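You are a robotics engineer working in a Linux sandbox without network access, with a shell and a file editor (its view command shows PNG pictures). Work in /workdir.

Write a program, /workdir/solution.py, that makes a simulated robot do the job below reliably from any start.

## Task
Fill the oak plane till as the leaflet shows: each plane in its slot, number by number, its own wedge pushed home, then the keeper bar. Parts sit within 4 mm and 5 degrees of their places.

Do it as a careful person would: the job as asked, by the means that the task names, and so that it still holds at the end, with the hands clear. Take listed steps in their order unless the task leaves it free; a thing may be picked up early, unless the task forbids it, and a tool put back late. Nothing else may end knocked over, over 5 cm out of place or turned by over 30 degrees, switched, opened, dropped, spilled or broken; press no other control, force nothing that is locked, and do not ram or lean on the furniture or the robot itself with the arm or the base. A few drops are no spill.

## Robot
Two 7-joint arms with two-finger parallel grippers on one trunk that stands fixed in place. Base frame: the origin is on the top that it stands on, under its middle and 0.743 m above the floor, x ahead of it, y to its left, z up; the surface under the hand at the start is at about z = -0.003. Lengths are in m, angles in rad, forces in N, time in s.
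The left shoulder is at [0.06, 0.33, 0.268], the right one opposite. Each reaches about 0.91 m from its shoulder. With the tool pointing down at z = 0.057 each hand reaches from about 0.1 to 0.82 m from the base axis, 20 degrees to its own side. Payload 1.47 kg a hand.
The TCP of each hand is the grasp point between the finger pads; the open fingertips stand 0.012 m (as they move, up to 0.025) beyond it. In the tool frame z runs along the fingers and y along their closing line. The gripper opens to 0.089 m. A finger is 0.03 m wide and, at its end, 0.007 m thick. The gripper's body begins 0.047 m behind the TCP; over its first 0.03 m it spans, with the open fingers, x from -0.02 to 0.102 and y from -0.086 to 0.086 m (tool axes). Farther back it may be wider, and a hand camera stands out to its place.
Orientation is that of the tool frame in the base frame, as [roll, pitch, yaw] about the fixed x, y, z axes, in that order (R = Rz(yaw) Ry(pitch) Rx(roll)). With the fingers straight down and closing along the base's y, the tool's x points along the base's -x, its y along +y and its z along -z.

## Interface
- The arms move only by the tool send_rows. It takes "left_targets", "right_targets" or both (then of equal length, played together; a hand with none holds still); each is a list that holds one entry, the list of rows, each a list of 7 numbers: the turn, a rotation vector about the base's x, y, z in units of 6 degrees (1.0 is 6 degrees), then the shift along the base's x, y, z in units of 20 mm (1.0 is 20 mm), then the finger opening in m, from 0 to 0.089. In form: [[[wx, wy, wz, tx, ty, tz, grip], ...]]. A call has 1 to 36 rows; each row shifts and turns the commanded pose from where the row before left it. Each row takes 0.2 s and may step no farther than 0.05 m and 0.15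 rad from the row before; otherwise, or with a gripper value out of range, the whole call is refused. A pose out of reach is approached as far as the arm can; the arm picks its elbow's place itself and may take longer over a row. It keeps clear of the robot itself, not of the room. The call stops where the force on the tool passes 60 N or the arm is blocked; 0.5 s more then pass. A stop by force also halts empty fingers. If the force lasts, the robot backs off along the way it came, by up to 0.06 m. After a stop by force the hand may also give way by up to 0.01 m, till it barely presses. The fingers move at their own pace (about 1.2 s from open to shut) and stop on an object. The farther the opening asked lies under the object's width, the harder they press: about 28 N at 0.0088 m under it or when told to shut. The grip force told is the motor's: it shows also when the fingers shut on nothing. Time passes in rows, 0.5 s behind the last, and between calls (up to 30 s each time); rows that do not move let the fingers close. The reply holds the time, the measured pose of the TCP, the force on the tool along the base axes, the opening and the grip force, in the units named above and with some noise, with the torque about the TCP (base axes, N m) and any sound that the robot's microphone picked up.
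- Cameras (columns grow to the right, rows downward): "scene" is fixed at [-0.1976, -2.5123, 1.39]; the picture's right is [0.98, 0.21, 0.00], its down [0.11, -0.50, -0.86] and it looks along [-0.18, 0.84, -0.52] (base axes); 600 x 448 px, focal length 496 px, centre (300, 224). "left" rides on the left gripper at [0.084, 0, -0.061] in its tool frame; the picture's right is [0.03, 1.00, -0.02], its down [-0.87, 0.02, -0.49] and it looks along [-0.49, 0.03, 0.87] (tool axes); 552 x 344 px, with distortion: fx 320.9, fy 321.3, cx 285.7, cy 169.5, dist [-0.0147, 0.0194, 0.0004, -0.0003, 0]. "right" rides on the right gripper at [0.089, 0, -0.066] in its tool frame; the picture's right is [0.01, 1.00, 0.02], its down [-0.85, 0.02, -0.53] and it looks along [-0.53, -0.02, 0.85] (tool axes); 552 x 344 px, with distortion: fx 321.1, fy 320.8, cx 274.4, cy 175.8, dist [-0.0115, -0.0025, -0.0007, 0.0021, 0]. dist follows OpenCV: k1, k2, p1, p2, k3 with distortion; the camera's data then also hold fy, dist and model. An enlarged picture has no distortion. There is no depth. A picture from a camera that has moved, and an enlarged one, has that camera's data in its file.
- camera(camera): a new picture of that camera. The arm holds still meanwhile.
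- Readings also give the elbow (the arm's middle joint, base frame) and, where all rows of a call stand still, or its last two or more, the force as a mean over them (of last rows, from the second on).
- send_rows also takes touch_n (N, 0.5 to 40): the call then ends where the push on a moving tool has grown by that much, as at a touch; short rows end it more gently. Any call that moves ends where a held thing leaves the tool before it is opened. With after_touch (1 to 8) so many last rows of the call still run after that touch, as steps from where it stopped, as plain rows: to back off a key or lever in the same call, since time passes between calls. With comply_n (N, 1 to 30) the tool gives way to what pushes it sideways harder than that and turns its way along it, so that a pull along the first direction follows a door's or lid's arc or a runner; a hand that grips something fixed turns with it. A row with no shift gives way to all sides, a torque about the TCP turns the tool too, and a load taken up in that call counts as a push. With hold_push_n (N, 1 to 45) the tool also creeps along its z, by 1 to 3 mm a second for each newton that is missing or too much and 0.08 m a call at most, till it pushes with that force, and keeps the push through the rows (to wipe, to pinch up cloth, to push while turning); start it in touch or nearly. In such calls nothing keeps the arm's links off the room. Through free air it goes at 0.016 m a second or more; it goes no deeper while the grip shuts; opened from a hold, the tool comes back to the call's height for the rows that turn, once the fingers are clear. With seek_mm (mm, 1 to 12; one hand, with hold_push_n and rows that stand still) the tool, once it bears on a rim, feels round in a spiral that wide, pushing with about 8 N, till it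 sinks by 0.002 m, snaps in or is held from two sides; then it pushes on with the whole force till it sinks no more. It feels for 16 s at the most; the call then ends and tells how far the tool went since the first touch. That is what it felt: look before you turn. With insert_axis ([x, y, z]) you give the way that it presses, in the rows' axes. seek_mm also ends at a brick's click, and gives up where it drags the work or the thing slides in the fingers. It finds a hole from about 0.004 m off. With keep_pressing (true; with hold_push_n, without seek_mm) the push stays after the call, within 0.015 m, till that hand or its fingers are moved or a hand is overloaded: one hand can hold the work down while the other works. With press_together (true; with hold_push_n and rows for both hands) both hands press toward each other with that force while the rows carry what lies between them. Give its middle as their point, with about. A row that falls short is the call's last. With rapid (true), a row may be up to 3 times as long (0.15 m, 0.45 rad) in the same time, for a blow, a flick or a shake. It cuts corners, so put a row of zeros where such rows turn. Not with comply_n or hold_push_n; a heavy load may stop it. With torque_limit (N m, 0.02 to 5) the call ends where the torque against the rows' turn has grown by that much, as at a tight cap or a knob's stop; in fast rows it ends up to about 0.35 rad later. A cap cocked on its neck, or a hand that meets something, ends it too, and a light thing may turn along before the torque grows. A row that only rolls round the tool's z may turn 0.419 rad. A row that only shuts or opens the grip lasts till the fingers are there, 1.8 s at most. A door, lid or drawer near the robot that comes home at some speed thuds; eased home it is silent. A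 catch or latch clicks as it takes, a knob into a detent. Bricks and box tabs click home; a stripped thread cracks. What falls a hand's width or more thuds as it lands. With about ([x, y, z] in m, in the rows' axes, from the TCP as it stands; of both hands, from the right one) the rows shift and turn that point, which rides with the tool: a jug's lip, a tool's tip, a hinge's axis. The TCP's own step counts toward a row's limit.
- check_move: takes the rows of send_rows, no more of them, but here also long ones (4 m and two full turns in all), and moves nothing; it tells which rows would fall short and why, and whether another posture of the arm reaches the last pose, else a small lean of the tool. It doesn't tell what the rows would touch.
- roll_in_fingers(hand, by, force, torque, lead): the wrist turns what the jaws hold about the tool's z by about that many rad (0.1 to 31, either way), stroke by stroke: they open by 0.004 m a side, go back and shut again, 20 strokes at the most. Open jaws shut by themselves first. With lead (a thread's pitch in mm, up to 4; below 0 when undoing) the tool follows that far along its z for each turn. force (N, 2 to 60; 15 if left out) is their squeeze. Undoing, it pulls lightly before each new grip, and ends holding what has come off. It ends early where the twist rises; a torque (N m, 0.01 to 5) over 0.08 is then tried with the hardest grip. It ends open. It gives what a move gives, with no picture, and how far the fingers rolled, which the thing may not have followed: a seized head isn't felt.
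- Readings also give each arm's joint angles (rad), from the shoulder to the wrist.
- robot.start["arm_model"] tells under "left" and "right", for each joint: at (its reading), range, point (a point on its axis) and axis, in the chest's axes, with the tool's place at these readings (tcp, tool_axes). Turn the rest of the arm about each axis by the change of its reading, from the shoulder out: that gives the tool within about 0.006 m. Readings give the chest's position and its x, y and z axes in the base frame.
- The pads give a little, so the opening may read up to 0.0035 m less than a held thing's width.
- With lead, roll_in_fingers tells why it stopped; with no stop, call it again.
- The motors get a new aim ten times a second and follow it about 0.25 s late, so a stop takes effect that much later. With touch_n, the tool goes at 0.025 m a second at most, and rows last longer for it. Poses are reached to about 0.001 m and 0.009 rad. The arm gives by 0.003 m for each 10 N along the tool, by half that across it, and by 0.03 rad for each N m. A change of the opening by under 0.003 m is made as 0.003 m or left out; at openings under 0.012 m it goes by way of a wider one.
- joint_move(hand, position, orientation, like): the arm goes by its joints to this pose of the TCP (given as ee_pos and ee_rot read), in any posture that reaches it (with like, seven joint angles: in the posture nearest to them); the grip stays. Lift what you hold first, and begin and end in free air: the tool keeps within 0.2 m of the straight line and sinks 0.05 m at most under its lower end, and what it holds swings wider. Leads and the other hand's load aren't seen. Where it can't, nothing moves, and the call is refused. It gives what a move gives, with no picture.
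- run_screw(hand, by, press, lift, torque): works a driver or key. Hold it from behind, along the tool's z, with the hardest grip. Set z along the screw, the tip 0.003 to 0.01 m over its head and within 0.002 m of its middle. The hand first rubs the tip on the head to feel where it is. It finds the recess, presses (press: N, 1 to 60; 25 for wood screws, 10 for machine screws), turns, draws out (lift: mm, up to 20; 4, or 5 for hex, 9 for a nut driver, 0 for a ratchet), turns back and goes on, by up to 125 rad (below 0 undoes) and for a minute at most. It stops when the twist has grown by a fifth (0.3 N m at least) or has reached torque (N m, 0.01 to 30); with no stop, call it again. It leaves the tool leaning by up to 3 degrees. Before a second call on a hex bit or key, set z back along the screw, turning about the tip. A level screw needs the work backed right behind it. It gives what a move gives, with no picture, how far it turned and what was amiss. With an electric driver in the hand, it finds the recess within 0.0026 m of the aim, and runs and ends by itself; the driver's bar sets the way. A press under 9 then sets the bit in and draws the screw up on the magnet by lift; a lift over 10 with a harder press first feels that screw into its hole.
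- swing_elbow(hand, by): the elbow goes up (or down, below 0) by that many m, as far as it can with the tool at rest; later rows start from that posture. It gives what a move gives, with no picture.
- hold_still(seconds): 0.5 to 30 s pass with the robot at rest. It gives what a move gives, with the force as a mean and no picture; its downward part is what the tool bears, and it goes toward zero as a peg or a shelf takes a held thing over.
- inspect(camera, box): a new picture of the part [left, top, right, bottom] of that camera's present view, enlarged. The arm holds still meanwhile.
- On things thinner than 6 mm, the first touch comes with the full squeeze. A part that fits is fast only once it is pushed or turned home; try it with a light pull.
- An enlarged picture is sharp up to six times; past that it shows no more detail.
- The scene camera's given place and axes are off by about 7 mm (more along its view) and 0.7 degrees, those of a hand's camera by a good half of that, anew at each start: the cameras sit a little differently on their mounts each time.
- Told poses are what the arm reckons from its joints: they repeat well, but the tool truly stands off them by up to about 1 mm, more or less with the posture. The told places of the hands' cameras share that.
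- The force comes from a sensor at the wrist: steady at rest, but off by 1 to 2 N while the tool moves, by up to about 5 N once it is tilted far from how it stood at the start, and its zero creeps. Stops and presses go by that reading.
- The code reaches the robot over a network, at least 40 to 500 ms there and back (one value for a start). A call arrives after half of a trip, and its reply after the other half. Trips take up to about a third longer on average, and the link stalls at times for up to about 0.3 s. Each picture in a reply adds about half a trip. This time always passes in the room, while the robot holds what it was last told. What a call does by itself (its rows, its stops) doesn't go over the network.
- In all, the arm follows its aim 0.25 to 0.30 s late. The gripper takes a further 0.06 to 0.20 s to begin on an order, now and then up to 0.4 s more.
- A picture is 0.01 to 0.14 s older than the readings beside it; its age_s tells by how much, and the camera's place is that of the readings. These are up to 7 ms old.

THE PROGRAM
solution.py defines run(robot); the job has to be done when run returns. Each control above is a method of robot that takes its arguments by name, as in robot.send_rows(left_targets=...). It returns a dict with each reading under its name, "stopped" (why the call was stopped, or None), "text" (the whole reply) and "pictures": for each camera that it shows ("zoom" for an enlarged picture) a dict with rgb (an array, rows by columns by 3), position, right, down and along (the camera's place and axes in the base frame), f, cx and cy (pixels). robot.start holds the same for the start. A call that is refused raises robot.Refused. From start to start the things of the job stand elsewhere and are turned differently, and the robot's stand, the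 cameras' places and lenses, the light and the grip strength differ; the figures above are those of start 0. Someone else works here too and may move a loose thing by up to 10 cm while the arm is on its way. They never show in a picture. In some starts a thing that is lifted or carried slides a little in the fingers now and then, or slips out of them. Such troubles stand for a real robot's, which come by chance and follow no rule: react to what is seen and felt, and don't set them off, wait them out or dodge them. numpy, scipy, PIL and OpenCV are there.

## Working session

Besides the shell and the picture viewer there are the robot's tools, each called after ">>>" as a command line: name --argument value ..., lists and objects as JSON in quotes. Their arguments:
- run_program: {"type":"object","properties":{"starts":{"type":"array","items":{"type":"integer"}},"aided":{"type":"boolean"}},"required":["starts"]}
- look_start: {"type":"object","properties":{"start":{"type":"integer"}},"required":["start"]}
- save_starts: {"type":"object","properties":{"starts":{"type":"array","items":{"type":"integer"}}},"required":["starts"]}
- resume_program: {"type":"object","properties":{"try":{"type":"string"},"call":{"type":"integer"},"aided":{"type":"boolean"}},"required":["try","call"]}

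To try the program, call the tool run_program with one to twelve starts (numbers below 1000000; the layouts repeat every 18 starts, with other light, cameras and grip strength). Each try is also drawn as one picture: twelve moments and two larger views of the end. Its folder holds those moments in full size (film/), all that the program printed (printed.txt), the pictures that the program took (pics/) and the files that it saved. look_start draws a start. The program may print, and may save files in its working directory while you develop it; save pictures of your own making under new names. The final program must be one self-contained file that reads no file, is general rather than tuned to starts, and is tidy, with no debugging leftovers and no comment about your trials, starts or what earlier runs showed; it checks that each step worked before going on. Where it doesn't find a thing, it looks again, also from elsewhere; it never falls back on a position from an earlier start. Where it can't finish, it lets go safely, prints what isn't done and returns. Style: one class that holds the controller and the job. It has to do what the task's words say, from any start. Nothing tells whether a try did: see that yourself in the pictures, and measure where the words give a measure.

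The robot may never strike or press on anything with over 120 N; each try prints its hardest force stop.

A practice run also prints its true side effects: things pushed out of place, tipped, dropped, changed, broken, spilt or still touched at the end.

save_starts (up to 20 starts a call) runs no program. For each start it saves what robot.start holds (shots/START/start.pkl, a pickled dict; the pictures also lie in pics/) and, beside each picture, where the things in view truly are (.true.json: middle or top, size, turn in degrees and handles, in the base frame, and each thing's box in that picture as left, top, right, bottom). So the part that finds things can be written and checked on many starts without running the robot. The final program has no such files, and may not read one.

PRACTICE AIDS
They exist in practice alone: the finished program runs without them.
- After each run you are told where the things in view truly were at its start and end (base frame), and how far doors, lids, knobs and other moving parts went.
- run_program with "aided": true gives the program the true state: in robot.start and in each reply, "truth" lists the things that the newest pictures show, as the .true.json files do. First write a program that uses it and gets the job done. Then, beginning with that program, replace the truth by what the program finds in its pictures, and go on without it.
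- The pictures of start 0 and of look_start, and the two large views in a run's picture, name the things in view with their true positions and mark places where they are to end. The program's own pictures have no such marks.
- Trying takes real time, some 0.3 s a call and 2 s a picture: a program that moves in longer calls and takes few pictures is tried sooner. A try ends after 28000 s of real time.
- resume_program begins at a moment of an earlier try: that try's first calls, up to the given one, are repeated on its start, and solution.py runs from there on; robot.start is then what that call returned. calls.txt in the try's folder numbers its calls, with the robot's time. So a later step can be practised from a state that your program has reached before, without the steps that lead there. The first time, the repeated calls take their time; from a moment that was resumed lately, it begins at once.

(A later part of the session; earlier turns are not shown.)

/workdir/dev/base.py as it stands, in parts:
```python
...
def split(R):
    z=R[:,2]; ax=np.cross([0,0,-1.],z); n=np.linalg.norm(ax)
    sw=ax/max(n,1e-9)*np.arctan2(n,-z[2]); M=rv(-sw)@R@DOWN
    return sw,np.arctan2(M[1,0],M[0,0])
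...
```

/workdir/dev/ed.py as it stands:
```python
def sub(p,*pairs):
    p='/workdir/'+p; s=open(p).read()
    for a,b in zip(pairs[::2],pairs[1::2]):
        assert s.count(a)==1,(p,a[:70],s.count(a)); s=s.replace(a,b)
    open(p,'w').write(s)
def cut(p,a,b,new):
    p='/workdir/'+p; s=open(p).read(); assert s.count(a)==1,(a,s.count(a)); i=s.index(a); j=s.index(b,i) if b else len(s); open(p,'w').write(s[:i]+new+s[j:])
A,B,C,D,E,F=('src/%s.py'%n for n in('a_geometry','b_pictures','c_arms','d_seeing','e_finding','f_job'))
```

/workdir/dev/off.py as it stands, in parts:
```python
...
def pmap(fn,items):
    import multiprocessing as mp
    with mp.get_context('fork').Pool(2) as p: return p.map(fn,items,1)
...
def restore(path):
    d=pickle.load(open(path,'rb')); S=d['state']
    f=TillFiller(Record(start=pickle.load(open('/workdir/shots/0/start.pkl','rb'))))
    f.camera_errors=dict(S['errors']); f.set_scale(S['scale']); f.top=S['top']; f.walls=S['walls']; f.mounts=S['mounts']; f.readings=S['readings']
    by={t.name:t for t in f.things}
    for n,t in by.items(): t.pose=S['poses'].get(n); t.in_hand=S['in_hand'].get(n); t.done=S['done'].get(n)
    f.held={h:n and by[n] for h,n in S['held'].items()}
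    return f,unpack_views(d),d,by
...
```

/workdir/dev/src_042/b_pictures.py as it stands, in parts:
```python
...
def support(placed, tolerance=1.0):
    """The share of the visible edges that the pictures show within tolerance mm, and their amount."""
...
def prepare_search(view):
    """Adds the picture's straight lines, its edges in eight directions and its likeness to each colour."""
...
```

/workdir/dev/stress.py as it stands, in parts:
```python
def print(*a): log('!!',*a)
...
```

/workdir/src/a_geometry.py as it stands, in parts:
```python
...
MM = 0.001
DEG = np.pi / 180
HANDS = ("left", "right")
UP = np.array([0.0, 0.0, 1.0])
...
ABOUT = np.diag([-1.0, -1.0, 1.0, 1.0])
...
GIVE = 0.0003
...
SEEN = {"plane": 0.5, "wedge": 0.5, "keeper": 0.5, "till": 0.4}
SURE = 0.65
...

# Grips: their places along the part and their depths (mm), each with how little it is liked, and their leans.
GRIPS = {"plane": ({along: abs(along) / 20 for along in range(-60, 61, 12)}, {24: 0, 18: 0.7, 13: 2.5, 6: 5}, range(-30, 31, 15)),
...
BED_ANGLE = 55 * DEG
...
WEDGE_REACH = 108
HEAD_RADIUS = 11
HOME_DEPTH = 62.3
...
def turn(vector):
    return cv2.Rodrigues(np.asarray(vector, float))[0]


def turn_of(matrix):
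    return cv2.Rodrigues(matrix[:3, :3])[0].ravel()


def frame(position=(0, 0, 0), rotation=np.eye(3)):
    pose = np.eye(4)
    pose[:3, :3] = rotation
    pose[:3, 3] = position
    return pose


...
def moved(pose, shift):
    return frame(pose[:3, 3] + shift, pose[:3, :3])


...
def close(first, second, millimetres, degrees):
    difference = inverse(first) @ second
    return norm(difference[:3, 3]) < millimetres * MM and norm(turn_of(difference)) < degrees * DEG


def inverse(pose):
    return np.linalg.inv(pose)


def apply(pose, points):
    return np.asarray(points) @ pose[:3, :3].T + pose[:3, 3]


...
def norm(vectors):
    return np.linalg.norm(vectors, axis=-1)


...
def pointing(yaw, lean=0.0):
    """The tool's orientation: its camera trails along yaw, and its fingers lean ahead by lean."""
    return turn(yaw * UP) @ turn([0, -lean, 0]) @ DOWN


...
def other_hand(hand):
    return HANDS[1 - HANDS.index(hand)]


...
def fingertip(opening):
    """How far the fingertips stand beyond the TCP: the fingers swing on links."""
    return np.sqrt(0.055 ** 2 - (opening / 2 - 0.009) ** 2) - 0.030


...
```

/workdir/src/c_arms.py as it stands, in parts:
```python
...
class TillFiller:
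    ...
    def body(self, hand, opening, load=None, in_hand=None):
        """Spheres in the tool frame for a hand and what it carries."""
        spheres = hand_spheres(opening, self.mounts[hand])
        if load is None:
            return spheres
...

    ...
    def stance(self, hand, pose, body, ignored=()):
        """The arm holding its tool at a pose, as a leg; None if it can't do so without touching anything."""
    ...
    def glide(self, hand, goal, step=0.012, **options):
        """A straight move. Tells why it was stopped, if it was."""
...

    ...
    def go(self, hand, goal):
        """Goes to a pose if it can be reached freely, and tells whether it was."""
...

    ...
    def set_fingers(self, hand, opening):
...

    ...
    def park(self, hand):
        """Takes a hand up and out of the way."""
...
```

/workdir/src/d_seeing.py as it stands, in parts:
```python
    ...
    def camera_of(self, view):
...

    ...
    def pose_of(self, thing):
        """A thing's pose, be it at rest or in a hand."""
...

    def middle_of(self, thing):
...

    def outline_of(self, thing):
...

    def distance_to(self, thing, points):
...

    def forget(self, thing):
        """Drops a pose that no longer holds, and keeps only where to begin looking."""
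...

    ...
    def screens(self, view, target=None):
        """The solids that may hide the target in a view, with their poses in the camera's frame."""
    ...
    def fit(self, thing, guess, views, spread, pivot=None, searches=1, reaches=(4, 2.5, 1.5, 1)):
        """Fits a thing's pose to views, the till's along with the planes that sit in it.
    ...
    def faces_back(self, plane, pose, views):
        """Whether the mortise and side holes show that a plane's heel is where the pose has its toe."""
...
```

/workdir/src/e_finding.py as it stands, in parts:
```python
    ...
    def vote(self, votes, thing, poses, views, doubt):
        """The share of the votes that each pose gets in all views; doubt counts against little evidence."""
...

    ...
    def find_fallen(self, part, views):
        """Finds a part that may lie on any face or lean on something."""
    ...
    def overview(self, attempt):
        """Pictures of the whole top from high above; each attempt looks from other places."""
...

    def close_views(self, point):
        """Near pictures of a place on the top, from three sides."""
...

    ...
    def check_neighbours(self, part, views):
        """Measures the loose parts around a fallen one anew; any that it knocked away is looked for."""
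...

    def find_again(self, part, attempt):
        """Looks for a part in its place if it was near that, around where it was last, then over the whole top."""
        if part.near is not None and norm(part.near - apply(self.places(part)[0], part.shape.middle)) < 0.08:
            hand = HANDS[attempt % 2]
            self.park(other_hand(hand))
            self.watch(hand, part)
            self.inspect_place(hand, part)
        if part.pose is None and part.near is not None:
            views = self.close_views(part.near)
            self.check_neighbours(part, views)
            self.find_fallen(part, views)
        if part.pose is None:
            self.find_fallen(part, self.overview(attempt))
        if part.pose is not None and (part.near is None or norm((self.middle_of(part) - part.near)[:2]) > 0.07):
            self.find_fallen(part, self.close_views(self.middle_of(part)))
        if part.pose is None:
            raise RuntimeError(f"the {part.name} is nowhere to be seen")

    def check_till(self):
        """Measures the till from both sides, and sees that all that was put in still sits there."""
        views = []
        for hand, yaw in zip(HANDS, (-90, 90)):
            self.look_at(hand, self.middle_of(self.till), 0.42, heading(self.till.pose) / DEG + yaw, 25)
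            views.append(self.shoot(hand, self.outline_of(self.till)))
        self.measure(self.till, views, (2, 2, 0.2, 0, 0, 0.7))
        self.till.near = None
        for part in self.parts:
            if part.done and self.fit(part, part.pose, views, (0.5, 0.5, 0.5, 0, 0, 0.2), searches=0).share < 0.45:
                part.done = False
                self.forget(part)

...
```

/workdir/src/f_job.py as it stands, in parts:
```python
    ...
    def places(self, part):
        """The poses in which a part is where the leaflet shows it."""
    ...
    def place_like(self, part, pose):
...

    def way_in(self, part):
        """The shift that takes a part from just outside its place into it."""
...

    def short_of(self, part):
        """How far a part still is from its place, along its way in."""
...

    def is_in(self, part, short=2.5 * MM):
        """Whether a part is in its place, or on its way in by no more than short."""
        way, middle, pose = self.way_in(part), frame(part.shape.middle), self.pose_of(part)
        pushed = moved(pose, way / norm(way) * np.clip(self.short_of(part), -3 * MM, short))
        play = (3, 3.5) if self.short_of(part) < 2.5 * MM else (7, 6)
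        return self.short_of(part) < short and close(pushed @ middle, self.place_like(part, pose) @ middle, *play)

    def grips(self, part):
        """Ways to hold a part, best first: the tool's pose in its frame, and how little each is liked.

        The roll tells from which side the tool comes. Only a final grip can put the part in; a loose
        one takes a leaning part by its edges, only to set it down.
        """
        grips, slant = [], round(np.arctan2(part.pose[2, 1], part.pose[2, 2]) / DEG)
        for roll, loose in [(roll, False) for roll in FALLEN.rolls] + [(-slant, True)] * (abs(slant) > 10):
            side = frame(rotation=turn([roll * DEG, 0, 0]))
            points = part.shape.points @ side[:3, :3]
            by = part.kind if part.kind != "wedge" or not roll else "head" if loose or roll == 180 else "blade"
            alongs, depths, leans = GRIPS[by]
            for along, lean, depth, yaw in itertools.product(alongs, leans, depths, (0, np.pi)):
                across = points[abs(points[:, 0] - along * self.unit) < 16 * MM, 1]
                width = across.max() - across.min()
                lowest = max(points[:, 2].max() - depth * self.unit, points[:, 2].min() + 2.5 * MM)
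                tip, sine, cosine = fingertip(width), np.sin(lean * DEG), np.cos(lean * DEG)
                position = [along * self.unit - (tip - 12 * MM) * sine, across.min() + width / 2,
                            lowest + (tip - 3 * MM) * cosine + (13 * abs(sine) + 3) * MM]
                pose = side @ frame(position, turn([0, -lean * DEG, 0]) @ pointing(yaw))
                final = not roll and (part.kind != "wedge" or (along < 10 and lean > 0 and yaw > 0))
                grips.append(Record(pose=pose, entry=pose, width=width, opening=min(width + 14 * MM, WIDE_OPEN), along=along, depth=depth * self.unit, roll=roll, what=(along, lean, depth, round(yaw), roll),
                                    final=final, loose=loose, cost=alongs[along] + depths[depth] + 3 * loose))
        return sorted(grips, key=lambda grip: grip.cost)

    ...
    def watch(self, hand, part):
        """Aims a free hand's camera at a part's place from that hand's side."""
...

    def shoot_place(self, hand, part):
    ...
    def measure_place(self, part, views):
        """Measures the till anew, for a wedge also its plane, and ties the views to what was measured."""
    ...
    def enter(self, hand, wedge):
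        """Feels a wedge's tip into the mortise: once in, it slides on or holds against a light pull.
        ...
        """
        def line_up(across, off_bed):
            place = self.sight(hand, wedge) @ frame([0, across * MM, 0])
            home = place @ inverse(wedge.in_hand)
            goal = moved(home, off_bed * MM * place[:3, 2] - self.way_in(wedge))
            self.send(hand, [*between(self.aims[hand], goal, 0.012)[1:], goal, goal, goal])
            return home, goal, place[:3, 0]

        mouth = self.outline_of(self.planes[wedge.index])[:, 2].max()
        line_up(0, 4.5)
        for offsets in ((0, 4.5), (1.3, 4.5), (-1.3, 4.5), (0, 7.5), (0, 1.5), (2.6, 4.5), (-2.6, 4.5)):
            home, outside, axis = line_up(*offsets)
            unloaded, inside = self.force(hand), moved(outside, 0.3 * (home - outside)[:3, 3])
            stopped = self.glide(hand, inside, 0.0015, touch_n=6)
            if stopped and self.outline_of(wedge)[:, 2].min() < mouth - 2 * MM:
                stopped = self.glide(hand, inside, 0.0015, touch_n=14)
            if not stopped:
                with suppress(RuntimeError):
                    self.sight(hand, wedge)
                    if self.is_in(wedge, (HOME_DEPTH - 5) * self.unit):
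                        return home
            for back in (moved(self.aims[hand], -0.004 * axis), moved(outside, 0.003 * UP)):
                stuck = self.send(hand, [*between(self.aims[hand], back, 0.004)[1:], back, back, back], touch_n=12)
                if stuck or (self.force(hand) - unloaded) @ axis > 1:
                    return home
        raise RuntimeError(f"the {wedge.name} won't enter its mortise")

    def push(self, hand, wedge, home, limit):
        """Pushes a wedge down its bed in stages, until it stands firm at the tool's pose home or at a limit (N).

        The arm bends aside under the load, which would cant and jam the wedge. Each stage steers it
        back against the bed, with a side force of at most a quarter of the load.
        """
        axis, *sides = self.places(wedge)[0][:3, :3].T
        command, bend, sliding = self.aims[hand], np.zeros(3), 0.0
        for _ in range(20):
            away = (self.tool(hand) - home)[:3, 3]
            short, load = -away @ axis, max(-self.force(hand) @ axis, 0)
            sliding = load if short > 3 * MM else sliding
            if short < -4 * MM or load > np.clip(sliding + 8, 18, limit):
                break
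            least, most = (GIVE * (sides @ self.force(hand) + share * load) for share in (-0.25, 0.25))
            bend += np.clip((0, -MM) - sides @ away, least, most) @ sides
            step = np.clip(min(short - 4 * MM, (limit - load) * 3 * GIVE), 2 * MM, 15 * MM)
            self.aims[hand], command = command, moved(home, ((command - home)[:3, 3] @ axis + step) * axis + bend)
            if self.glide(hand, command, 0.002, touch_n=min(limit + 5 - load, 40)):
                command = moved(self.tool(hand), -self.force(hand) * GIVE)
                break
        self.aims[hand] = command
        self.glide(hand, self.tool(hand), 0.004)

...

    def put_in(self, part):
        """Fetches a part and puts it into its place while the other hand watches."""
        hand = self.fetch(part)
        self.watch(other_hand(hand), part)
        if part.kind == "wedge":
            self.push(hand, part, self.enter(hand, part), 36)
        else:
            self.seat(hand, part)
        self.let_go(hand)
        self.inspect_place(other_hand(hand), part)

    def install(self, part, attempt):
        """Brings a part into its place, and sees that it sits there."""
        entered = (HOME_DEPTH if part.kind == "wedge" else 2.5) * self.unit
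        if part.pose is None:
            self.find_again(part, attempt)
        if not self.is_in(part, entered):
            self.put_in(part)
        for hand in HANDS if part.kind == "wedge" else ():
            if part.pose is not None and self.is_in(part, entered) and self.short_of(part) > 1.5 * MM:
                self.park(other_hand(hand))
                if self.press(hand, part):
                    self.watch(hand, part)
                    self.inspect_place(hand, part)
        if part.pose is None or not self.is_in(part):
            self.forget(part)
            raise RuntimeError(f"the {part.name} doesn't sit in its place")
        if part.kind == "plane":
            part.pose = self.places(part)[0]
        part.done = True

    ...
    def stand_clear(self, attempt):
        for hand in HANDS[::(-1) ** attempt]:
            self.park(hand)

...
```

```bash
cd /workdir && cp -r src dev/src_043 && cd dev && cat > e60.py <<'EOF'
from ed import *
cut(F,'    def push(self, hand, wedge, home, limit):','    def put_in(self, part):','''    def push(self, hand, wedge, home, limit, step):
        """Pushes a wedge down its bed in stages, until it stands firm at the tool's pose home or at a limit (N).

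        The arm bends aside under the load, which would cant and jam the wedge. So a stage goes little
        farther than the last one got, and steers back to the bed with a side force that suits the load.
        """
        axis, *sides = self.places(wedge)[0][:3, :3].T
        command, bend, sliding = self.aims[hand], np.zeros(3), 0.0
        for _ in range(40):
            tool, force = self.tool(hand), self.force(hand)
            away = (tool - home)[:3, 3]
            short, load = -away @ axis, max(-force @ axis, 0)
            sliding = load if short > 3 * MM else sliding
            if short < -4 * MM or load > np.clip(sliding + 8, 18, limit):
                break
            least, most = (GIVE * (sides @ force + share * max(load, 16)) for share in (-0.25, 0.25))
            bend += np.clip((0, -MM) - sides @ away, least, most) @ sides
            step = np.clip(min(step, short - 4 * MM, (limit - load) * 3 * GIVE), 2 * MM, 15 * MM)
            self.aims[hand], command = command, moved(home, ((command - home)[:3, 3] @ axis + step) * axis + bend)
            if self.glide(hand, command, 0.002, touch_n=min(limit + 5 - load, 40)):
                command = moved(self.tool(hand), -self.force(hand) * GIVE)
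                break
            step = (self.tool(hand) - tool)[:3, 3] @ axis + 3 * MM
        self.aims[hand] = command
        self.glide(hand, self.tool(hand), 0.004)

    def press(self, hand, wedge):
        """Presses a tight wedge home with the shut fingers on its head; tells whether the hand got at it."""
        place = self.places(wedge)[0] @ frame([0, 0, -MM])
        axis, head = place[:3, 0], np.array([0, 0, HEAD_RADIUS * self.unit])
        self.set_fingers(hand, 0)
        for lean, yaw in itertools.product((20, 10, 0), (np.pi, 0)):
            rotation = place[:3, :3] @ turn([0, -BED_ANGLE - lean * DEG, 0]) @ pointing(yaw)
            touching, home = (frame(apply(pose, head) - rotation[:, 2] * (fingertip(0) + head[2]), rotation)
                              for pose in (wedge.pose, place))
            if self.stance(hand, home, self.body(hand, 0), [wedge]) and self.go(hand, moved(touching, -0.012 * axis)):
                self.glide(hand, moved(touching, 0.004 * axis), 0.002, touch_n=4)
                self.push(hand, wedge, home, 52, 3 * MM)
                self.glide(hand, moved(self.aims[hand], 0.015 * (UP - axis)))
                return True
        return False

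    def inspect_place(self, hand, part):
        """Takes a part's pose from a picture of its place if it is there or on its way in, else forgets it."""
        view = self.shoot_place(hand, part)
        self.measure_place(part, [view])
        place, way, found = self.places(part)[0], self.way_in(part), None
        shares, cants, spread = SEATINGS[part.kind]
        tip = frame([WEDGE_REACH * self.unit, 0, 0])
        for cant in cants:
            canted = place @ tip @ frame(rotation=turn([0, cant * DEG, 0])) @ inverse(tip)
            fits = [self.fit(part, moved(canted, -share * way), [view], spread, place @ frame(part.shape.middle))
                    for share in shares]
            found = max(filter(None, (found, *fits)), key=lambda fit: fit.share)
            if found.share > SURE:
                break
        if found.share <= SEEN[part.kind]:
            self.forget(part)
        elif part.kind == "plane" and self.faces_back(part, found.pose, [view]):
            part.pose = found.pose @ ABOUT
        else:
            part.pose = found.pose

''')
sub(F,'self.push(hand, part, self.enter(hand, part), 36)','self.push(hand, part, self.enter(hand, part), 36, 15 * MM)')
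sub(A,'''# Grips: their places''','''# How a part may stand at its place: shares of its way in still to go, cants about its tip, and the spread of a fit.
SEATINGS = dict.fromkeys(("plane", "keeper"), ((0, 0.35, 0.7), (0,), (1.5, 0.4, 3, 0.3, 2, 0.2)))
SEATINGS["wedge"] = (np.arange(0, 0.95, 0.07), (0, 3, -3, 6, 9, 12), (2, 0.3, 0.7, 0, 0.7, 0.2))

# Grips: their places''')
EOF
python3 e60.py; cat off.py; cat see.py
```

```text
import sys,glob,os,pickle,time,json
os.environ['OMP_NUM_THREADS']='1';os.environ['OPENBLAS_NUM_THREADS']='1'
exec(''.join(open(f).read() for f in sorted(glob.glob('/workdir/src/*.py'))))
cv2.setNumThreads(1)
np.set_printoptions(precision=2,suppress=True,linewidth=200)
def loadview(f):
    d=pickle.load(open(f,'rb')); c=d['pic']
    focal=np.array([c['f'],c.get('fy',c['f'])],np.float32);centre=np.array([c['cx'],c['cy']],np.float32)-.5
    K=np.array([[focal[0],0,centre[0]],[0,focal[1],centre[1]],[0,0,1.]]); im=c['rgb'].astype(np.float32)
    if 'dist' in c:
        m=cv2.initUndistortRectifyMap(K,np.array(c['dist']),None,K,im.shape[1::-1],cv2.CV_32FC1); im=cv2.remap(im,*m,cv2.INTER_CUBIC,borderMode=cv2.BORDER_REPLICATE).clip(0,255)
    told=frame(c['position'],Rotation.from_matrix(np.array([c['right'],c['down'],c['along']]).T).as_matrix())
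    return Record(name=os.path.basename(f)[:-4],image=cv2.GaussianBlur(im,(0,0),.7),focal=focal,centre=centre,told=told,hand=d['hand'],tool=frame(*d['pose']),truth=d['truth'],opening=d['last'][d['hand']+'_gripper_width'],last=d['last'])
def draw(placed,name=None,cols=3,sc=1):
    ims={}
    for v,m,T,occ in placed:
        if id(v) not in ims: ims[id(v)]=cv2.resize((255*(v.image[...,::-1]/255.)**.75).astype(np.uint8)[:344],None,fx=sc,fy=sc,interpolation=cv2.INTER_CUBIC)
        for a,b in (project(v,apply(T,visible_edges(v,m,T,occ)))+.5)*sc-.5: cv2.line(ims[id(v)],tuple((a*16).astype(int)),tuple(((a+b)*8).astype(int)),(255,255,0),1,cv2.LINE_AA,4)
    L=[i[::-1,::-1] for i in ims.values()]
    if name: save(L,name,cols)
    return L
def save(L,name,cols=3):
    L=L+[L[0]*0]*(-len(L)%cols)
    cv2.imwrite(name,np.vstack([np.hstack(L[i:i+cols]) for i in range(0,len(L),cols)]))
def truth(T):
    s=(T['oak plane till']['size'][0]+T['oak plane till']['size'][1]+T['keeper bar']['size'][0]+T['red plane']['size'][0])/.9832
    z0=np.mean([T[n]['centre'][2]-.034*s for n in T if n.endswith('plane') and n.split()[0] in COLOURS]+[T['oak plane till']['centre'][2]-.056*s,T['oak plane till']['foot_top_z'][0],T['oak plane till']['foot_top_z'][1]-.112*s,T['keeper bar']['centre'][2]-.007*s]*3)
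    P={}
    for n,o in T.items():
        if 'yaw' not in o: continue
        c=np.array(o['centre']);a=o['yaw']*DEG
        if n=='oak plane till': P['till']=level([*c[:2],z0],a+np.pi/2)
        elif n=='leaflet': P[n]=level([*c[:2],z0],a+np.pi/2)@frame([-.0965,0,0])
        elif n.endswith('plane'): P[n]=level([*c[:2],z0],a+np.pi)
        elif n.endswith('wedge'): P[n]=level([*c[:2],c[2]-.0112*s],a+np.pi)@frame([-.0485*s,0,0])
        else: P[n]=level([*c[:2],z0],a)
    P['oak till']=P['till'];P['paper leaflet']=P.get('leaflet');P['oak keeper']=P['keeper bar']
    return s,z0,P
def offline(st):
    f=TillFiller(Record(start=pickle.load(open(f'/workdir/shots/{st}/start.pkl','rb'))))
    V={os.path.basename(p)[:-4]:loadview(p) for p in glob.glob(f'/workdir/data/{st}/*.pkl')}
    for v in V.values(): v.fingers=[(v.told@inverse(f.mounts[v.hand]),v.opening)]
    return f,V
def pmap(fn,items):
    import multiprocessing as mp
    with mp.get_context('fork').Pool(2) as p: return p.map(fn,items,1)
def calibrated(st):
    f,V=offline(st); c=pickle.load(open('/workdir/dev/cal18.pkl','rb'))[st]; s,z0,P=truth(V['r4'].truth)
    f.camera_errors=c['errors']; f.set_scale(s); f.top=z0
    return f,V,P
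class Fake:
    Refused=ValueError
    def __init__(s,f): s.f=f; s.start=f.robot.start; s.rep=dict(s.start); s.width=0
    def put(s,h,T,q,w=None):
        s.rep=dict(s.rep); s.rep.update({h+'_ee_pos':T[:3,3],h+'_ee_rot':Rotation.from_matrix(T[:3,:3]).as_euler('xyz'),h+'_joint angles':q,'stopped':None})
        if w is not None: s.rep[h+'_gripper_width']=w or s.width
        return s.rep
    def joint_move(s,hand,position,orientation,like): return s.put(hand,frame(position,Rotation.from_euler('xyz',orientation).as_matrix()),np.array(like))
    def send_rows(s,**k):
        h='left' if 'left_targets' in k else 'right'; T=s.f.tool(h); q=s.f.joints(h)
        for row in k[h+'_targets'][0]:
            assert norm(row[:3])*6*DEG<=.15 and norm(row[3:6])<=2.5,row
            T=frame(T[:3,3]+np.array(row[3:6])*.02,turn(np.array(row[:3])*6*DEG)@T[:3,:3]); q=s.f.track(h,q,[T])[0]
        return s.put(h,T,q,row[6])
def world(st):
    f,V,P=calibrated(st); f.walls=pickle.load(open('/workdir/dev/walls.pkl','rb'))[st]; f.robot=Fake(f)
    for t in f.things: t.pose=P.get(t.name)
    return f
def unpack_views(d):
    out=[]
    for p in d['views']:
        p=dict(p); im=cv2.imdecode(p.pop('jpg'),1).astype(np.float32); out.append(Record(image=im,**p))
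        if 'fingers' not in p: out[-1].fingers=[(p['tool'],p['opening'])]
    return out
def restore(path):
    d=pickle.load(open(path,'rb')); S=d['state']
    f=TillFiller(Record(start=pickle.load(open('/workdir/shots/0/start.pkl','rb'))))
    f.camera_errors=dict(S['errors']); f.set_scale(S['scale']); f.top=S['top']; f.walls=S['walls']; f.mounts=S['mounts']; f.readings=S['readings']
    by={t.name:t for t in f.things}
    for n,t in by.items(): t.pose=S['poses'].get(n); t.in_hand=S['in_hand'].get(n); t.done=S['done'].get(n)
    f.held={h:n and by[n] for h,n in S['held'].items()}
    return f,unpack_views(d),d,by
def load(p,mats=True):
    f,views,d,by=restore(p); f.robot=Fake(f); f.robot.rep=dict(f.readings); S=d['state']; f.aims=S['aims']; f.openings=S['openings']; folder=os.path.dirname(p); n=int(os.path.basename(p)[1:5])
    for t in f.things: t.near=S['near'].get(t.name)
    if mats:
        first=unpack_views(pickle.load(open(sorted(glob.glob(folder+'/o00*.pkl'))[0],'rb')))[:7]; later={}
        for q in sorted(glob.glob(folder+'/v0*.pkl')):
            if int(os.path.basename(q)[1:5])<=n:
                for v in unpack_views(pickle.load(open(q,'rb'))):
                    if v.n>first[-1].n: later[v.n]=v
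        f.mat_views=[prepare_search(v) for v in first+list(later.values())[-13:]]
    return f,views,d,by
"""see.py out cols scale pkl... : draws logged fits / views"""
from off import *
L=[]
for p in sys.argv[4:]:
    f,V,d,by=restore(p); placed=[]
    for v in V:
        if 'result' in d: placed.append((v,by[d['thing']].shape,inverse(f.camera_of(v))@d['result'],f.screens(v,by[d['thing']])))
        else:
            placed.append((v,f.keeper.shape,frame([9,9,9]),[]))
            placed+=[(v,t.shape,inverse(f.camera_of(v))@f.pose_of(t),f.screens(v,t)) for t in f.things if t.pose is not None]
    for im in draw(placed):
        im=np.ascontiguousarray(cv2.resize(im,None,fx=float(sys.argv[3]),fy=float(sys.argv[3]),interpolation=cv2.INTER_AREA)); cv2.putText(im,p.split('/')[-2][:3]+' '+os.path.basename(p)[:-4],(3,12),0,.4,(0,255,255)); L.append(im)
save(L,sys.argv[1],int(sys.argv[2]))
```

```bash
cd /workdir/dev && cat > e61.py <<'EOF'
from ed import *
cut(F,'    def is_in(self, part, short=2.5 * MM):','    def grips(self, part):','''    def is_in(self, part):
        """Whether a part is in its place."""
        middle, pose = frame(part.shape.middle), self.pose_of(part)
        return self.short_of(part) < 2.5 * MM and close(pose @ middle, self.place_like(part, pose) @ middle, 3.8, 3.5)

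    def has_entered(self, part):
        """Whether a part is a wedge with its tip in the mortise."""
        return (part.kind == "wedge" and self.pose_of(part) is not None
                and self.pose_of(part)[:3, 0] @ self.places(part)[0][:3, 0] > 0.95
                and self.distance_to(self.planes[part.index], self.outline_of(part)).min() < -2 * MM)

''')
sub(F,'''        mouth = self.outline_of(self.planes[wedge.index])[:, 2].max()
''','',
'if stopped and self.outline_of(wedge)[:, 2].min() < mouth - 2 * MM:','if stopped and self.has_entered(wedge):',
'if self.is_in(wedge, (HOME_DEPTH - 5) * self.unit):','if self.has_entered(wedge):',
'''        entered = (HOME_DEPTH if part.kind == "wedge" else 2.5) * self.unit
''','',
'if not self.is_in(part, entered):','if not self.is_in(part) and not self.has_entered(part):',
'''        for hand in HANDS if part.kind == "wedge" else ():
            if part.pose is not None and self.is_in(part, entered) and self.short_of(part) > 1.5 * MM:''',
'''        for hand in HANDS[::(-1) ** attempt]:
            if self.has_entered(part) and (self.short_of(part) > 1.5 * MM or not self.is_in(part)):''')
cut(E,'    def find_again(self, part, attempt):','    def check_till(self):','''    def find_again(self, part, attempt):
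        """Looks for a part in its place if it was near that, around where it was last, then over the whole top.

        What the fingers have missed twice may be something else, so then it is looked for everywhere.
        """
        near, place = None if part.misses == 2 else part.near, apply(self.places(part)[0], part.shape.middle)
        if near is None or norm(near - place) < 0.08:
            hand = HANDS[attempt % 2]
            self.park(other_hand(hand))
            self.watch(hand, part)
            self.inspect_place(hand, part)
        if part.pose is None and near is not None:
            views = self.close_views(near)
            self.check_neighbours(part, views)
            self.find_fallen(part, views)
        if part.pose is None:
            self.find_fallen(part, self.overview(attempt))
        if part.pose is None:
            part.near = None
            raise RuntimeError(f"the {part.name} is nowhere to be seen")
        if not self.is_in(part) and not self.has_entered(part):
            if near is None or norm((self.middle_of(part) - near)[:2]) > 0.07:
                self.find_fallen(part, self.close_views(self.middle_of(part)))
        if part.pose is None:
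            raise RuntimeError(f"the {part.name} is nowhere to be seen")

''')
EOF
python3 e61.py; cat > t42.py <<'EOF'
"""offline inspect_place on logged seat views"""
from off import *
def one(p):
    f,V,d,by=restore(p); part=by[d['thing']]
    f.shoot_place=lambda *a:V[0]; f.measure_place=lambda *a:None; fits=[]; fit=f.fit
    f.fit=lambda *a,**k:fits.append(fit(*a,**k)) or fits[-1]
    t=time.time(); f.inspect_place(V[0].hand,part); b=max(fits,key=lambda r:r.share); M=frame(part.shape.middle); T=inverse(f.places(part)[0]@M)@b.pose@M
    print(p.split('runs/')[1],'%d fits %.1fs best %.2f'%(len(fits),time.time()-t,b.share),T[:3,3]*1e3,turn_of(T)/DEG,part.pose is not None and (f.has_entered(part),f.is_in(part)),flush=True)
for p in sys.argv[1:]: one(p)
EOF
python3 t42.py ../runs/043_start30/f02{17_orange,61_cream,74_cream,79_cream}_wedge.pkl; grep -E "wedge seat share 0\.[0-6]" ../runs/0[34]*/log.txt | cut -c1-120
```

```text
043_start30/f0217_orange_wedge.pkl 14 fits 0.2s best 0.81 [ 1.1  -0.15  1.36] [-0.    0.67  0.04] (np.True_, np.True_)
043_start30/f0261_cream_wedge.pkl 14 fits 0.2s best 0.80 [-19.01  -0.25   2.92] [0.   1.83 0.08] (np.True_, np.False_)
043_start30/f0274_cream_wedge.pkl 28 fits 0.4s best 0.82 [-14.69  -0.18   4.85] [-0.    3.93  0.06] (np.True_, np.False_)
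043_start30/f0279_cream_wedge.pkl 28 fits 0.4s best 0.81 [-13.98  -0.04   3.51] [-0.    2.98  0.04] (np.True_, np.False_)
../runs/030_start16/log.txt: fit f0258_cream_wedge seat share 0.69 of 47 change [1.9 0.2 1.7 -0. 1.1 -0.1] ERR [-0.4 -0.
../runs/043_start30/log.txt: fit f0274_cream_wedge seat share 0.36 of 52 change [0.5 0. -0.3 0. -0.1 -0. ] 
../runs/043_start30/log.txt: fit f0279_cream_wedge seat share 0.45 of 50 change [-1.7 -0. -0.5 -0. -0.4 0. ] 
```

```bash
cd /workdir/dev && cat > t43.py <<'EOF'
"""false positives of inspect_place: wedge absent"""
from off import *
def one(p):
    f,V,d,by=restore(p); part=by[d['thing']]
    if d['tag']!='seat' or part.kind=='keeper': return
    part.pose=d['result']; k=part.index+(part.kind=='wedge')
    if k>4: return
    part=f.wedges[k]; part.pose=None
    f.shoot_place=lambda *a:V[0]; f.measure_place=lambda *a:None; fits=[]; fit=f.fit
    f.fit=lambda *a,**k:fits.append(fit(*a,**k)) or fits[-1]
    f.inspect_place(V[0].hand,part); b=max(fits,key=lambda r:r.share)
    return round(b.share,2),round(b.amount),p.split('runs/')[1]
R=[r for r in pmap(one,sorted(glob.glob('../runs/043*/f*_wedge.pkl')+glob.glob('../runs/043*/f*_plane.pkl'))) if r]
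print(len(R)); [print(r) for r in sorted(R)[::-1][:8]]
EOF
python3 t43.py; cd ..; sed -n 1,258p src/b_pictures.py | grep -n "def support" -A22
```

```text
55
(np.float64(0.64), 29, '043_start24/f0124_red_plane.pkl')
(np.float64(0.64), 25, '043_start24/f0146_brown_plane.pkl')
(np.float64(0.6), 22, '043_start35/f0129_red_plane.pkl')
(np.float64(0.59), 41, '043_start35/f0149_brown_plane.pkl')
(np.float64(0.58), 38, '043_start35/f0109_cream_plane.pkl')
(np.float64(0.57), 40, '043_start35/f0089_orange_plane.pkl')
(np.float64(0.57), 27, '043_start23/f0129_red_plane.pkl')
(np.float64(0.56), 44, '043_start30/f0142_brown_plane.pkl')
158:def support(placed, tolerance=1.0):
159-    """The share of the visible edges that the pictures show within tolerance mm, and their amount."""
160-    found_weight, total = 0.0, 0.0
161-    for view, shape, pose, screens in placed:
162-        points = apply(pose, visible_edges(view, shape, pose, screens))
163-        if len(points):
164-            span = max(1.0, tolerance * MM * view.focal[0] / points[..., 2].mean())
165-            found = scan(view, project(view, points), 2 * span)
166-            found_weight += (found.belief * np.exp(-0.5 * (found.offsets / span) ** 2)).max(1) @ found.weights
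167-            total += found.weights.sum()
168-    return found_weight / (total + 3), total
169-
170-
171-def prepare_search(view):
172-    """Adds the picture's straight lines, its edges in eight directions and its likeness to each colour."""
173-    tone = np.log(view.image + 20)
174-    red, green, blue = cv2.split(tone)
175-    segments = [np.zeros((0, 2, 2))]
176-    for channel in (130 * (tone.mean(2) - 3.7), 128 + 300 * (red - green), 128 + 250 * (green - blue)):
177-        lines = cv2.createLineSegmentDetector(quant=1.0).detect(channel.clip(0, 255).astype(np.uint8))[0]
178-        if lines is not None:
179-            segments.append(lines.reshape(-1, 2, 2))
180-    view.segments = np.concatenate(segments)
```

```bash
cd /workdir/dev && sed -n 180,258p ../src/b_pictures.py; cat > t43.py <<'EOF'
"""true and false positives of inspect_place"""
from off import *
def one(p):
    f,V,d,by=restore(p); part=by[d['thing']]; out=[]
    if d['tag']!='seat' or part.kind=='keeper': return []
    k=part.index+(part.kind=='wedge'); prepare_search(V[0]); fit=f.fit; own=part
    for true,part in [(1,part)]*(part.kind=='wedge')+[(0,w) for w in f.wedges[k:k+1]]:
        own.pose=d['result']; part.pose=None
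        f.shoot_place=lambda *a:V[0]; f.measure_place=lambda *a:None; fits=[]
        f.fit=lambda *a,**k:fits.append(fit(*a,**k)) or fits[-1]
        f.inspect_place(V[0].hand,part); b=max(fits,key=lambda r:r.share); part.pose=None
        V[0].free=np.ones(V[0].image.shape[:2],np.float32); V[0].free[[0, -1]] = V[0].free[:, [0, -1]] = 0
        out.append((true,round(float(b.share),2),round(b.amount),round(float(f.vote(tint_votes,part,b.pose[None],V,3)[0]),2),round(float(f.vote(edge_votes,part,b.pose[None],V,15)[0]),2),fits.index(b) if 0 else [i for i,x in enumerate(fits) if x is b][0],p.split('runs/')[1]))
    return out
R=sum(pmap(one,sorted(glob.glob('../runs/0[34]*/f*_wedge.pkl')+glob.glob('../runs/04*/f*_plane.pkl'))),[])
T=sorted(r for r in R if r[0]); Fa=sorted(r for r in R if not r[0])[::-1]
print(len(T),len(Fa)); [print(r) for r in T[:8]+sorted(T,key=lambda r:r[3])[:5]+Fa[:12]]
EOF
python3 t43.py
```

```text
    view.segments = np.concatenate(segments)
    smooth = cv2.GaussianBlur(view.image, (0, 0), 0.8)
    shade = 8 * (smooth.mean(2, keepdims=True) + 25)
    across, down = (cv2.Sobel(smooth, cv2.CV_32F, *order) / shade for order in ((1, 0), (0, 1)))
    slopes = [norm(np.cos(a) * across + np.sin(a) * down) for a in np.arange(8, dtype=np.float32) * np.pi / 8]
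    view.edge_maps = np.array([cv2.dilate(firmness((slopes[k - 4] - slopes[k]).clip(0, None)), np.ones((3, 3)))
                               for k in range(8)])
    tint = np.log(view.image + 5) @ np.array([[1, -1, 0], [0, 1, -1], [1 / 3] * 3], np.float32).T
    green = greenness(view.image)
    tint -= np.median(tint[green >= min(0.6 * np.percentile(green, 97), green.max())], axis=0)
    view.likeness = {colour: np.exp(-(tint - np.float32(middle)) ** 2 @ np.float32(spread) ** -2 / 8)
                     for colour, (middle, spread) in TINTS.items()}
    return view


def rays_of_lines(view, camera):
    """The directions, in the base frame, to both ends of the picture's straight lines."""
    rays = np.dstack([(view.segments - view.centre) / view.focal, np.ones((len(view.segments), 2))])
    rays = rays @ camera[:3, :3].T
    return rays[(rays[..., 2] < -0.3).all(1)]


def poses_on_lines(view, camera, shape, rest, step):
    """Poses, resting like rest, in which a long edge of the shape lies on a line of the picture."""
    rays, eye, places = rays_of_lines(view, camera), camera[:3, 3], [np.zeros((0, 3))]
    lengths = norm(shape.lines[:, 1] - shape.lines[:, 0])
    for line in shape.lines[lengths > 0.8 * lengths.max()]:
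        ends, normals = apply(rest, line[:2]), line[2:] @ rest[:3, :3].T
        length = norm((ends[1] - ends[0])[:2])
        for pair in (rays, rays[:, ::-1]):
            hits = eye[:2] + pair[..., :2] * ((ends[:, 2] - eye[2]) / pair[..., 2])[..., None]
            hits = hits @ [1, 1j]
            seen = abs(hits[:, 1] - hits[:, 0])
            way = (hits[:, 1] - hits[:, 0]) / seen
            spin = way * length / ((ends[1] - ends[0]) @ [1, 1j, 0])
            toward = (eye @ [1, 1j, 0] - hits.mean(1)) / spin
            toward = np.c_[toward.real, toward.imag, np.full(len(toward), eye[2] - ends[0, 2])]
            keep = (seen > 0.3 * length) & (seen < 1.7 * length) & (toward @ normals.T > 0).any(1)
            slides = np.arange(-0.4 * length, 0.4 * length, step)
            origin = (hits.mean(1) - spin * (ends.mean(0) @ [1, 1j, 0]))[:, None] + way[:, None] * slides
            keep = keep[:, None] & (abs(slides) < abs(length - seen)[:, None] / 2 + 2 * step)
            places.append(np.c_[origin[keep].real, origin[keep].imag, np.angle(spin)[keep.nonzero()[0]]])
    places = np.vstack(places)
    places = places[np.unique(np.rint(places / (step / 2, step / 2, 0.02)) @ [1e7, 1e3, 1], return_index=True)[1]]
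    poses = np.tile(np.eye(4), (len(places), 1, 1))
    poses[:, 0, 0] = poses[:, 1, 1] = np.cos(places[:, 2])
    poses[:, 1, 0], poses[:, 0, 1] = np.sin(places[:, 2]), -np.sin(places[:, 2])
    poses[:, :2, 3] = places[:, :2]
    return poses @ rest


def pixels_at(view, poses, points):
    """The pixels of a shape's points for each of many poses in the camera's frame."""
    poses, points = poses.astype(np.float32), points.astype(np.float32)
    return project(view, points @ poses[:, :3, :3].transpose(0, 2, 1) + poses[:, None, :3, 3])


def cells(view, pixels):
    column, row = np.moveaxis((pixels + 0.5).clip(0, np.array(view.image.shape[1::-1], np.float32) - 1), -1, 0)
    return row.astype(int), column.astype(int)


def tint_votes(view, poses, thing):
    """For each pose how many points of the thing show in its colour, and how many are in view."""
    cell = cells(view, pixels_at(view, poses, thing.shape.core))
    return np.array([(view.likeness[thing.colour][cell] * view.free[cell]).sum(1), view.free[cell].sum(1)])


def edge_votes(view, poses, thing):
    """For each pose how many edges of the thing show in the picture, and how many should."""
    edges = thing.shape.edges[(thing.shape.edges[:, 2] * thing.shape.edges[:, 3]).sum(1) < 0.9]
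    edges = edges[np.random.default_rng(0).permutation(len(edges))[:120]]
    first, second = (pixels_at(view, poses, edges[:, k]) for k in (0, 1))
    run, cell = second - first, cells(view, (first + second) / 2)
    direction = np.rint(np.arctan2(run[..., 1], run[..., 0]) * 8 / np.pi).astype(int) % 8
    eyes = inverse(poses)[:, :3, 3]
    front = [eyes @ edges[:, k].T > (edges[:, 0] * edges[:, k]).sum(1) for k in (2, 3)]
    weights = (front[0] | front[1]) * view.free[cell] * np.minimum(np.hypot(run[..., 0], run[..., 1]), 6) / 6
    return np.array([(view.edge_maps[(direction, *cell)] * weights).sum(1), weights.sum(1)])multiprocessing.pool.RemoteTraceback: 
"""
Traceback (most recent call last):
  File "/workdir/dev/t43.py", line 11, in one
    f.inspect_place(V[0].hand,part); b=max(fits,key=lambda r:r.share); part.pose=None
    ~~~~~~~~~~~~~~~^^^^^^^^^^^^^^^^
  File "<string>", line 2025, in inspect_place
  File "<string>", line 1443, in places
ValueError: matmul: Input operand 0 does not have enough dimensions (has 0, gufunc core with signature (n?,k),(k,m?)->(n?,m?) requires 1)
"""

The above exception was the direct cause of the following exception:

Traceback (most recent call last):
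  File "/workdir/dev/t43.py", line 15, in <module>
    R=sum(pmap(one,sorted(glob.glob('../runs/0[34]*/f*_wedge.pkl')+glob.glob('../runs/04*/f*_plane.pkl'))),[])
          ~~~~^^^^^^^^^^^^^^^^^^^^^^^^^^^^^^^^^^^^^^^^^^^^^^^^^^^^^^^^^^^^^^^^^^^^^^^^^^^^^^^^^^^^^^^^^^^^
  File "/workdir/dev/off.py", line 46, in pmap
    with mp.get_context('fork').Pool(2) as p: return p.map(fn,items,1)
                                                     ~~~~~^^^^^^^^^^^^
ValueError: matmul: Input operand 0 does not have enough dimensions (has 0, gufunc core with signature (n?,k),(k,m?)->(n?,m?) requires 1)
```

```bash
cd /workdir/dev && cat > t43.py <<'EOF'
"""true and false positives of inspect_place"""
from off import *
def one(p):
    f,V,d,by=restore(p); part=by[d['thing']]; out=[]
    if d['tag']!='seat' or part.kind=='keeper' or (part.kind=='wedge' and f.planes[part.index].pose is None): return []
    k=part.index+(part.kind=='wedge'); prepare_search(V[0]); fit=f.fit; own=part
    for true,part in [(1,part)]*(part.kind=='wedge')+[(0,w) for w in f.wedges[k:k+1]]:
        own.pose=d['result']; part.pose=None
        if f.planes[part.index].pose is None: continue
        f.shoot_place=lambda *a:V[0]; f.measure_place=lambda *a:None; fits=[]
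        f.fit=lambda *a,**k:fits.append(fit(*a,**k)) or fits[-1]
        f.inspect_place(V[0].hand,part); b=max(fits,key=lambda r:r.share); part.pose=None
        V[0].free=np.ones(V[0].image.shape[:2],np.float32); V[0].free[[0, -1]] = V[0].free[:, [0, -1]] = 0
        head=Record(**vars(part.shape)); head.edges=head.edges[part.shape.points[:,0]<11*f.unit]
        hs=support([(V[0],head,inverse(f.camera_of(V[0]))@b.pose,f.screens(V[0],part))])
        out.append((true,round(float(b.share),2),round(b.amount),round(float(f.vote(tint_votes,part,b.pose[None],V,3)[0]),2),round(float(hs[0]),2),round(hs[1]),[i for i,x in enumerate(fits) if x is b][0],p.split('runs/')[1]))
    return out
R=sum(pmap(one,sorted(glob.glob('../runs/0[34]*/f*_wedge.pkl')+glob.glob('../runs/04*/f*_plane.pkl'))),[])
T=sorted(r for r in R if r[0]); Fa=sorted(r for r in R if not r[0])[::-1]
print(len(T),len(Fa)); [print(r) for r in T[:5]+sorted(T,key=lambda r:r[3])[:3]+sorted(T,key=lambda r:r[4])[:3]+Fa[:10]+sorted(Fa,key=lambda r:-r[4])[:4]]
print([r for r in Fa if r[6]%14==0][:4])
EOF
python3 t43.py
```

```text
95 131
(1, 0.67, 47, 0.57, 0.7, 28, 0, '030_start16/f0258_cream_wedge.pkl')
(1, 0.71, 47, 0.21, 0.72, 28, 0, '043_start23/f0553_brown_wedge.pkl')
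(1, 0.71, 47, 0.59, 0.73, 28, 0, '030_start5/f0295_cream_wedge.pkl')
(1, 0.72, 43, 0.34, 0.72, 25, 0, '030_start16/f0222_orange_wedge.pkl')
(1, 0.73, 43, 0.26, 0.7, 25, 0, '030_start11/f0204_black_wedge.pkl')
(1, 0.74, 46, 0.04, 0.72, 27, 0, '030_start14/f0329_red_wedge.pkl')
(1, 0.8, 46, 0.04, 0.79, 27, 1, '043_start24/f0351_red_wedge.pkl')
(1, 0.83, 46, 0.04, 0.84, 27, 0, '042_start10/f0510_cream_wedge.pkl')
(1, 0.67, 47, 0.57, 0.7, 28, 0, '030_start16/f0258_cream_wedge.pkl')
(1, 0.73, 43, 0.26, 0.7, 25, 0, '030_start11/f0204_black_wedge.pkl')
(1, 0.71, 47, 0.21, 0.72, 28, 0, '043_start23/f0553_brown_wedge.pkl')
(0, 0.64, 29, 0.14, 0.68, 19, 75, '043_start24/f0124_red_plane.pkl')
(0, 0.64, 25, 0.17, 0.63, 13, 18, '043_start24/f0146_brown_plane.pkl')
(0, 0.61, 53, 0.2, 0.67, 29, 31, '042_start10/f0451_orange_wedge.pkl')
(0, 0.6, 29, 0.14, 0.59, 16, 58, '042_start17/f0217_cream_plane.pkl')
(0, 0.6, 29, 0.1, 0.62, 15, 20, '042_start6/f0209_red_plane.pkl')
(0, 0.6, 22, 0.19, 0.67, 14, 58, '043_start35/f0129_red_plane.pkl')
(0, 0.59, 55, 0.13, 0.68, 28, 21, '042_start10/f0298_brown_plane.pkl')
(0, 0.59, 41, 0.13, 0.52, 9, 24, '043_start35/f0149_brown_plane.pkl')
(0, 0.59, 36, 0.29, 0.53, 12, 20, '042_start2/f0322_brown_plane.pkl')
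(0, 0.58, 58, 0.04, 0.53, 28, 79, '030_start11/f0242_orange_wedge.pkl')
(0, 0.64, 29, 0.14, 0.68, 19, 75, '043_start24/f0124_red_plane.pkl')
(0, 0.59, 55, 0.13, 0.68, 28, 21, '042_start10/f0298_brown_plane.pkl')
(0, 0.61, 53, 0.2, 0.67, 29, 31, '042_start10/f0451_orange_wedge.pkl')
(0, 0.6, 22, 0.19, 0.67, 14, 58, '043_start35/f0129_red_plane.pkl')
[(0, 0.57, 40, 0.25, 0.61, 26, 28, '043_start35/f0089_orange_plane.pkl'), (0, 0.53, 45, 0.24, 0.52, 27, 42, '030_start16/f0186_black_wedge.pkl'), (0, 0.53, 42, 0.3, 0.5, 26, 28, '042_start2/f0618_red_wedge.pkl'), (0, 0.52, 14, 0.01, 0.42, 4, 28, '042_start10/f0216_cream_plane.pkl')]
```

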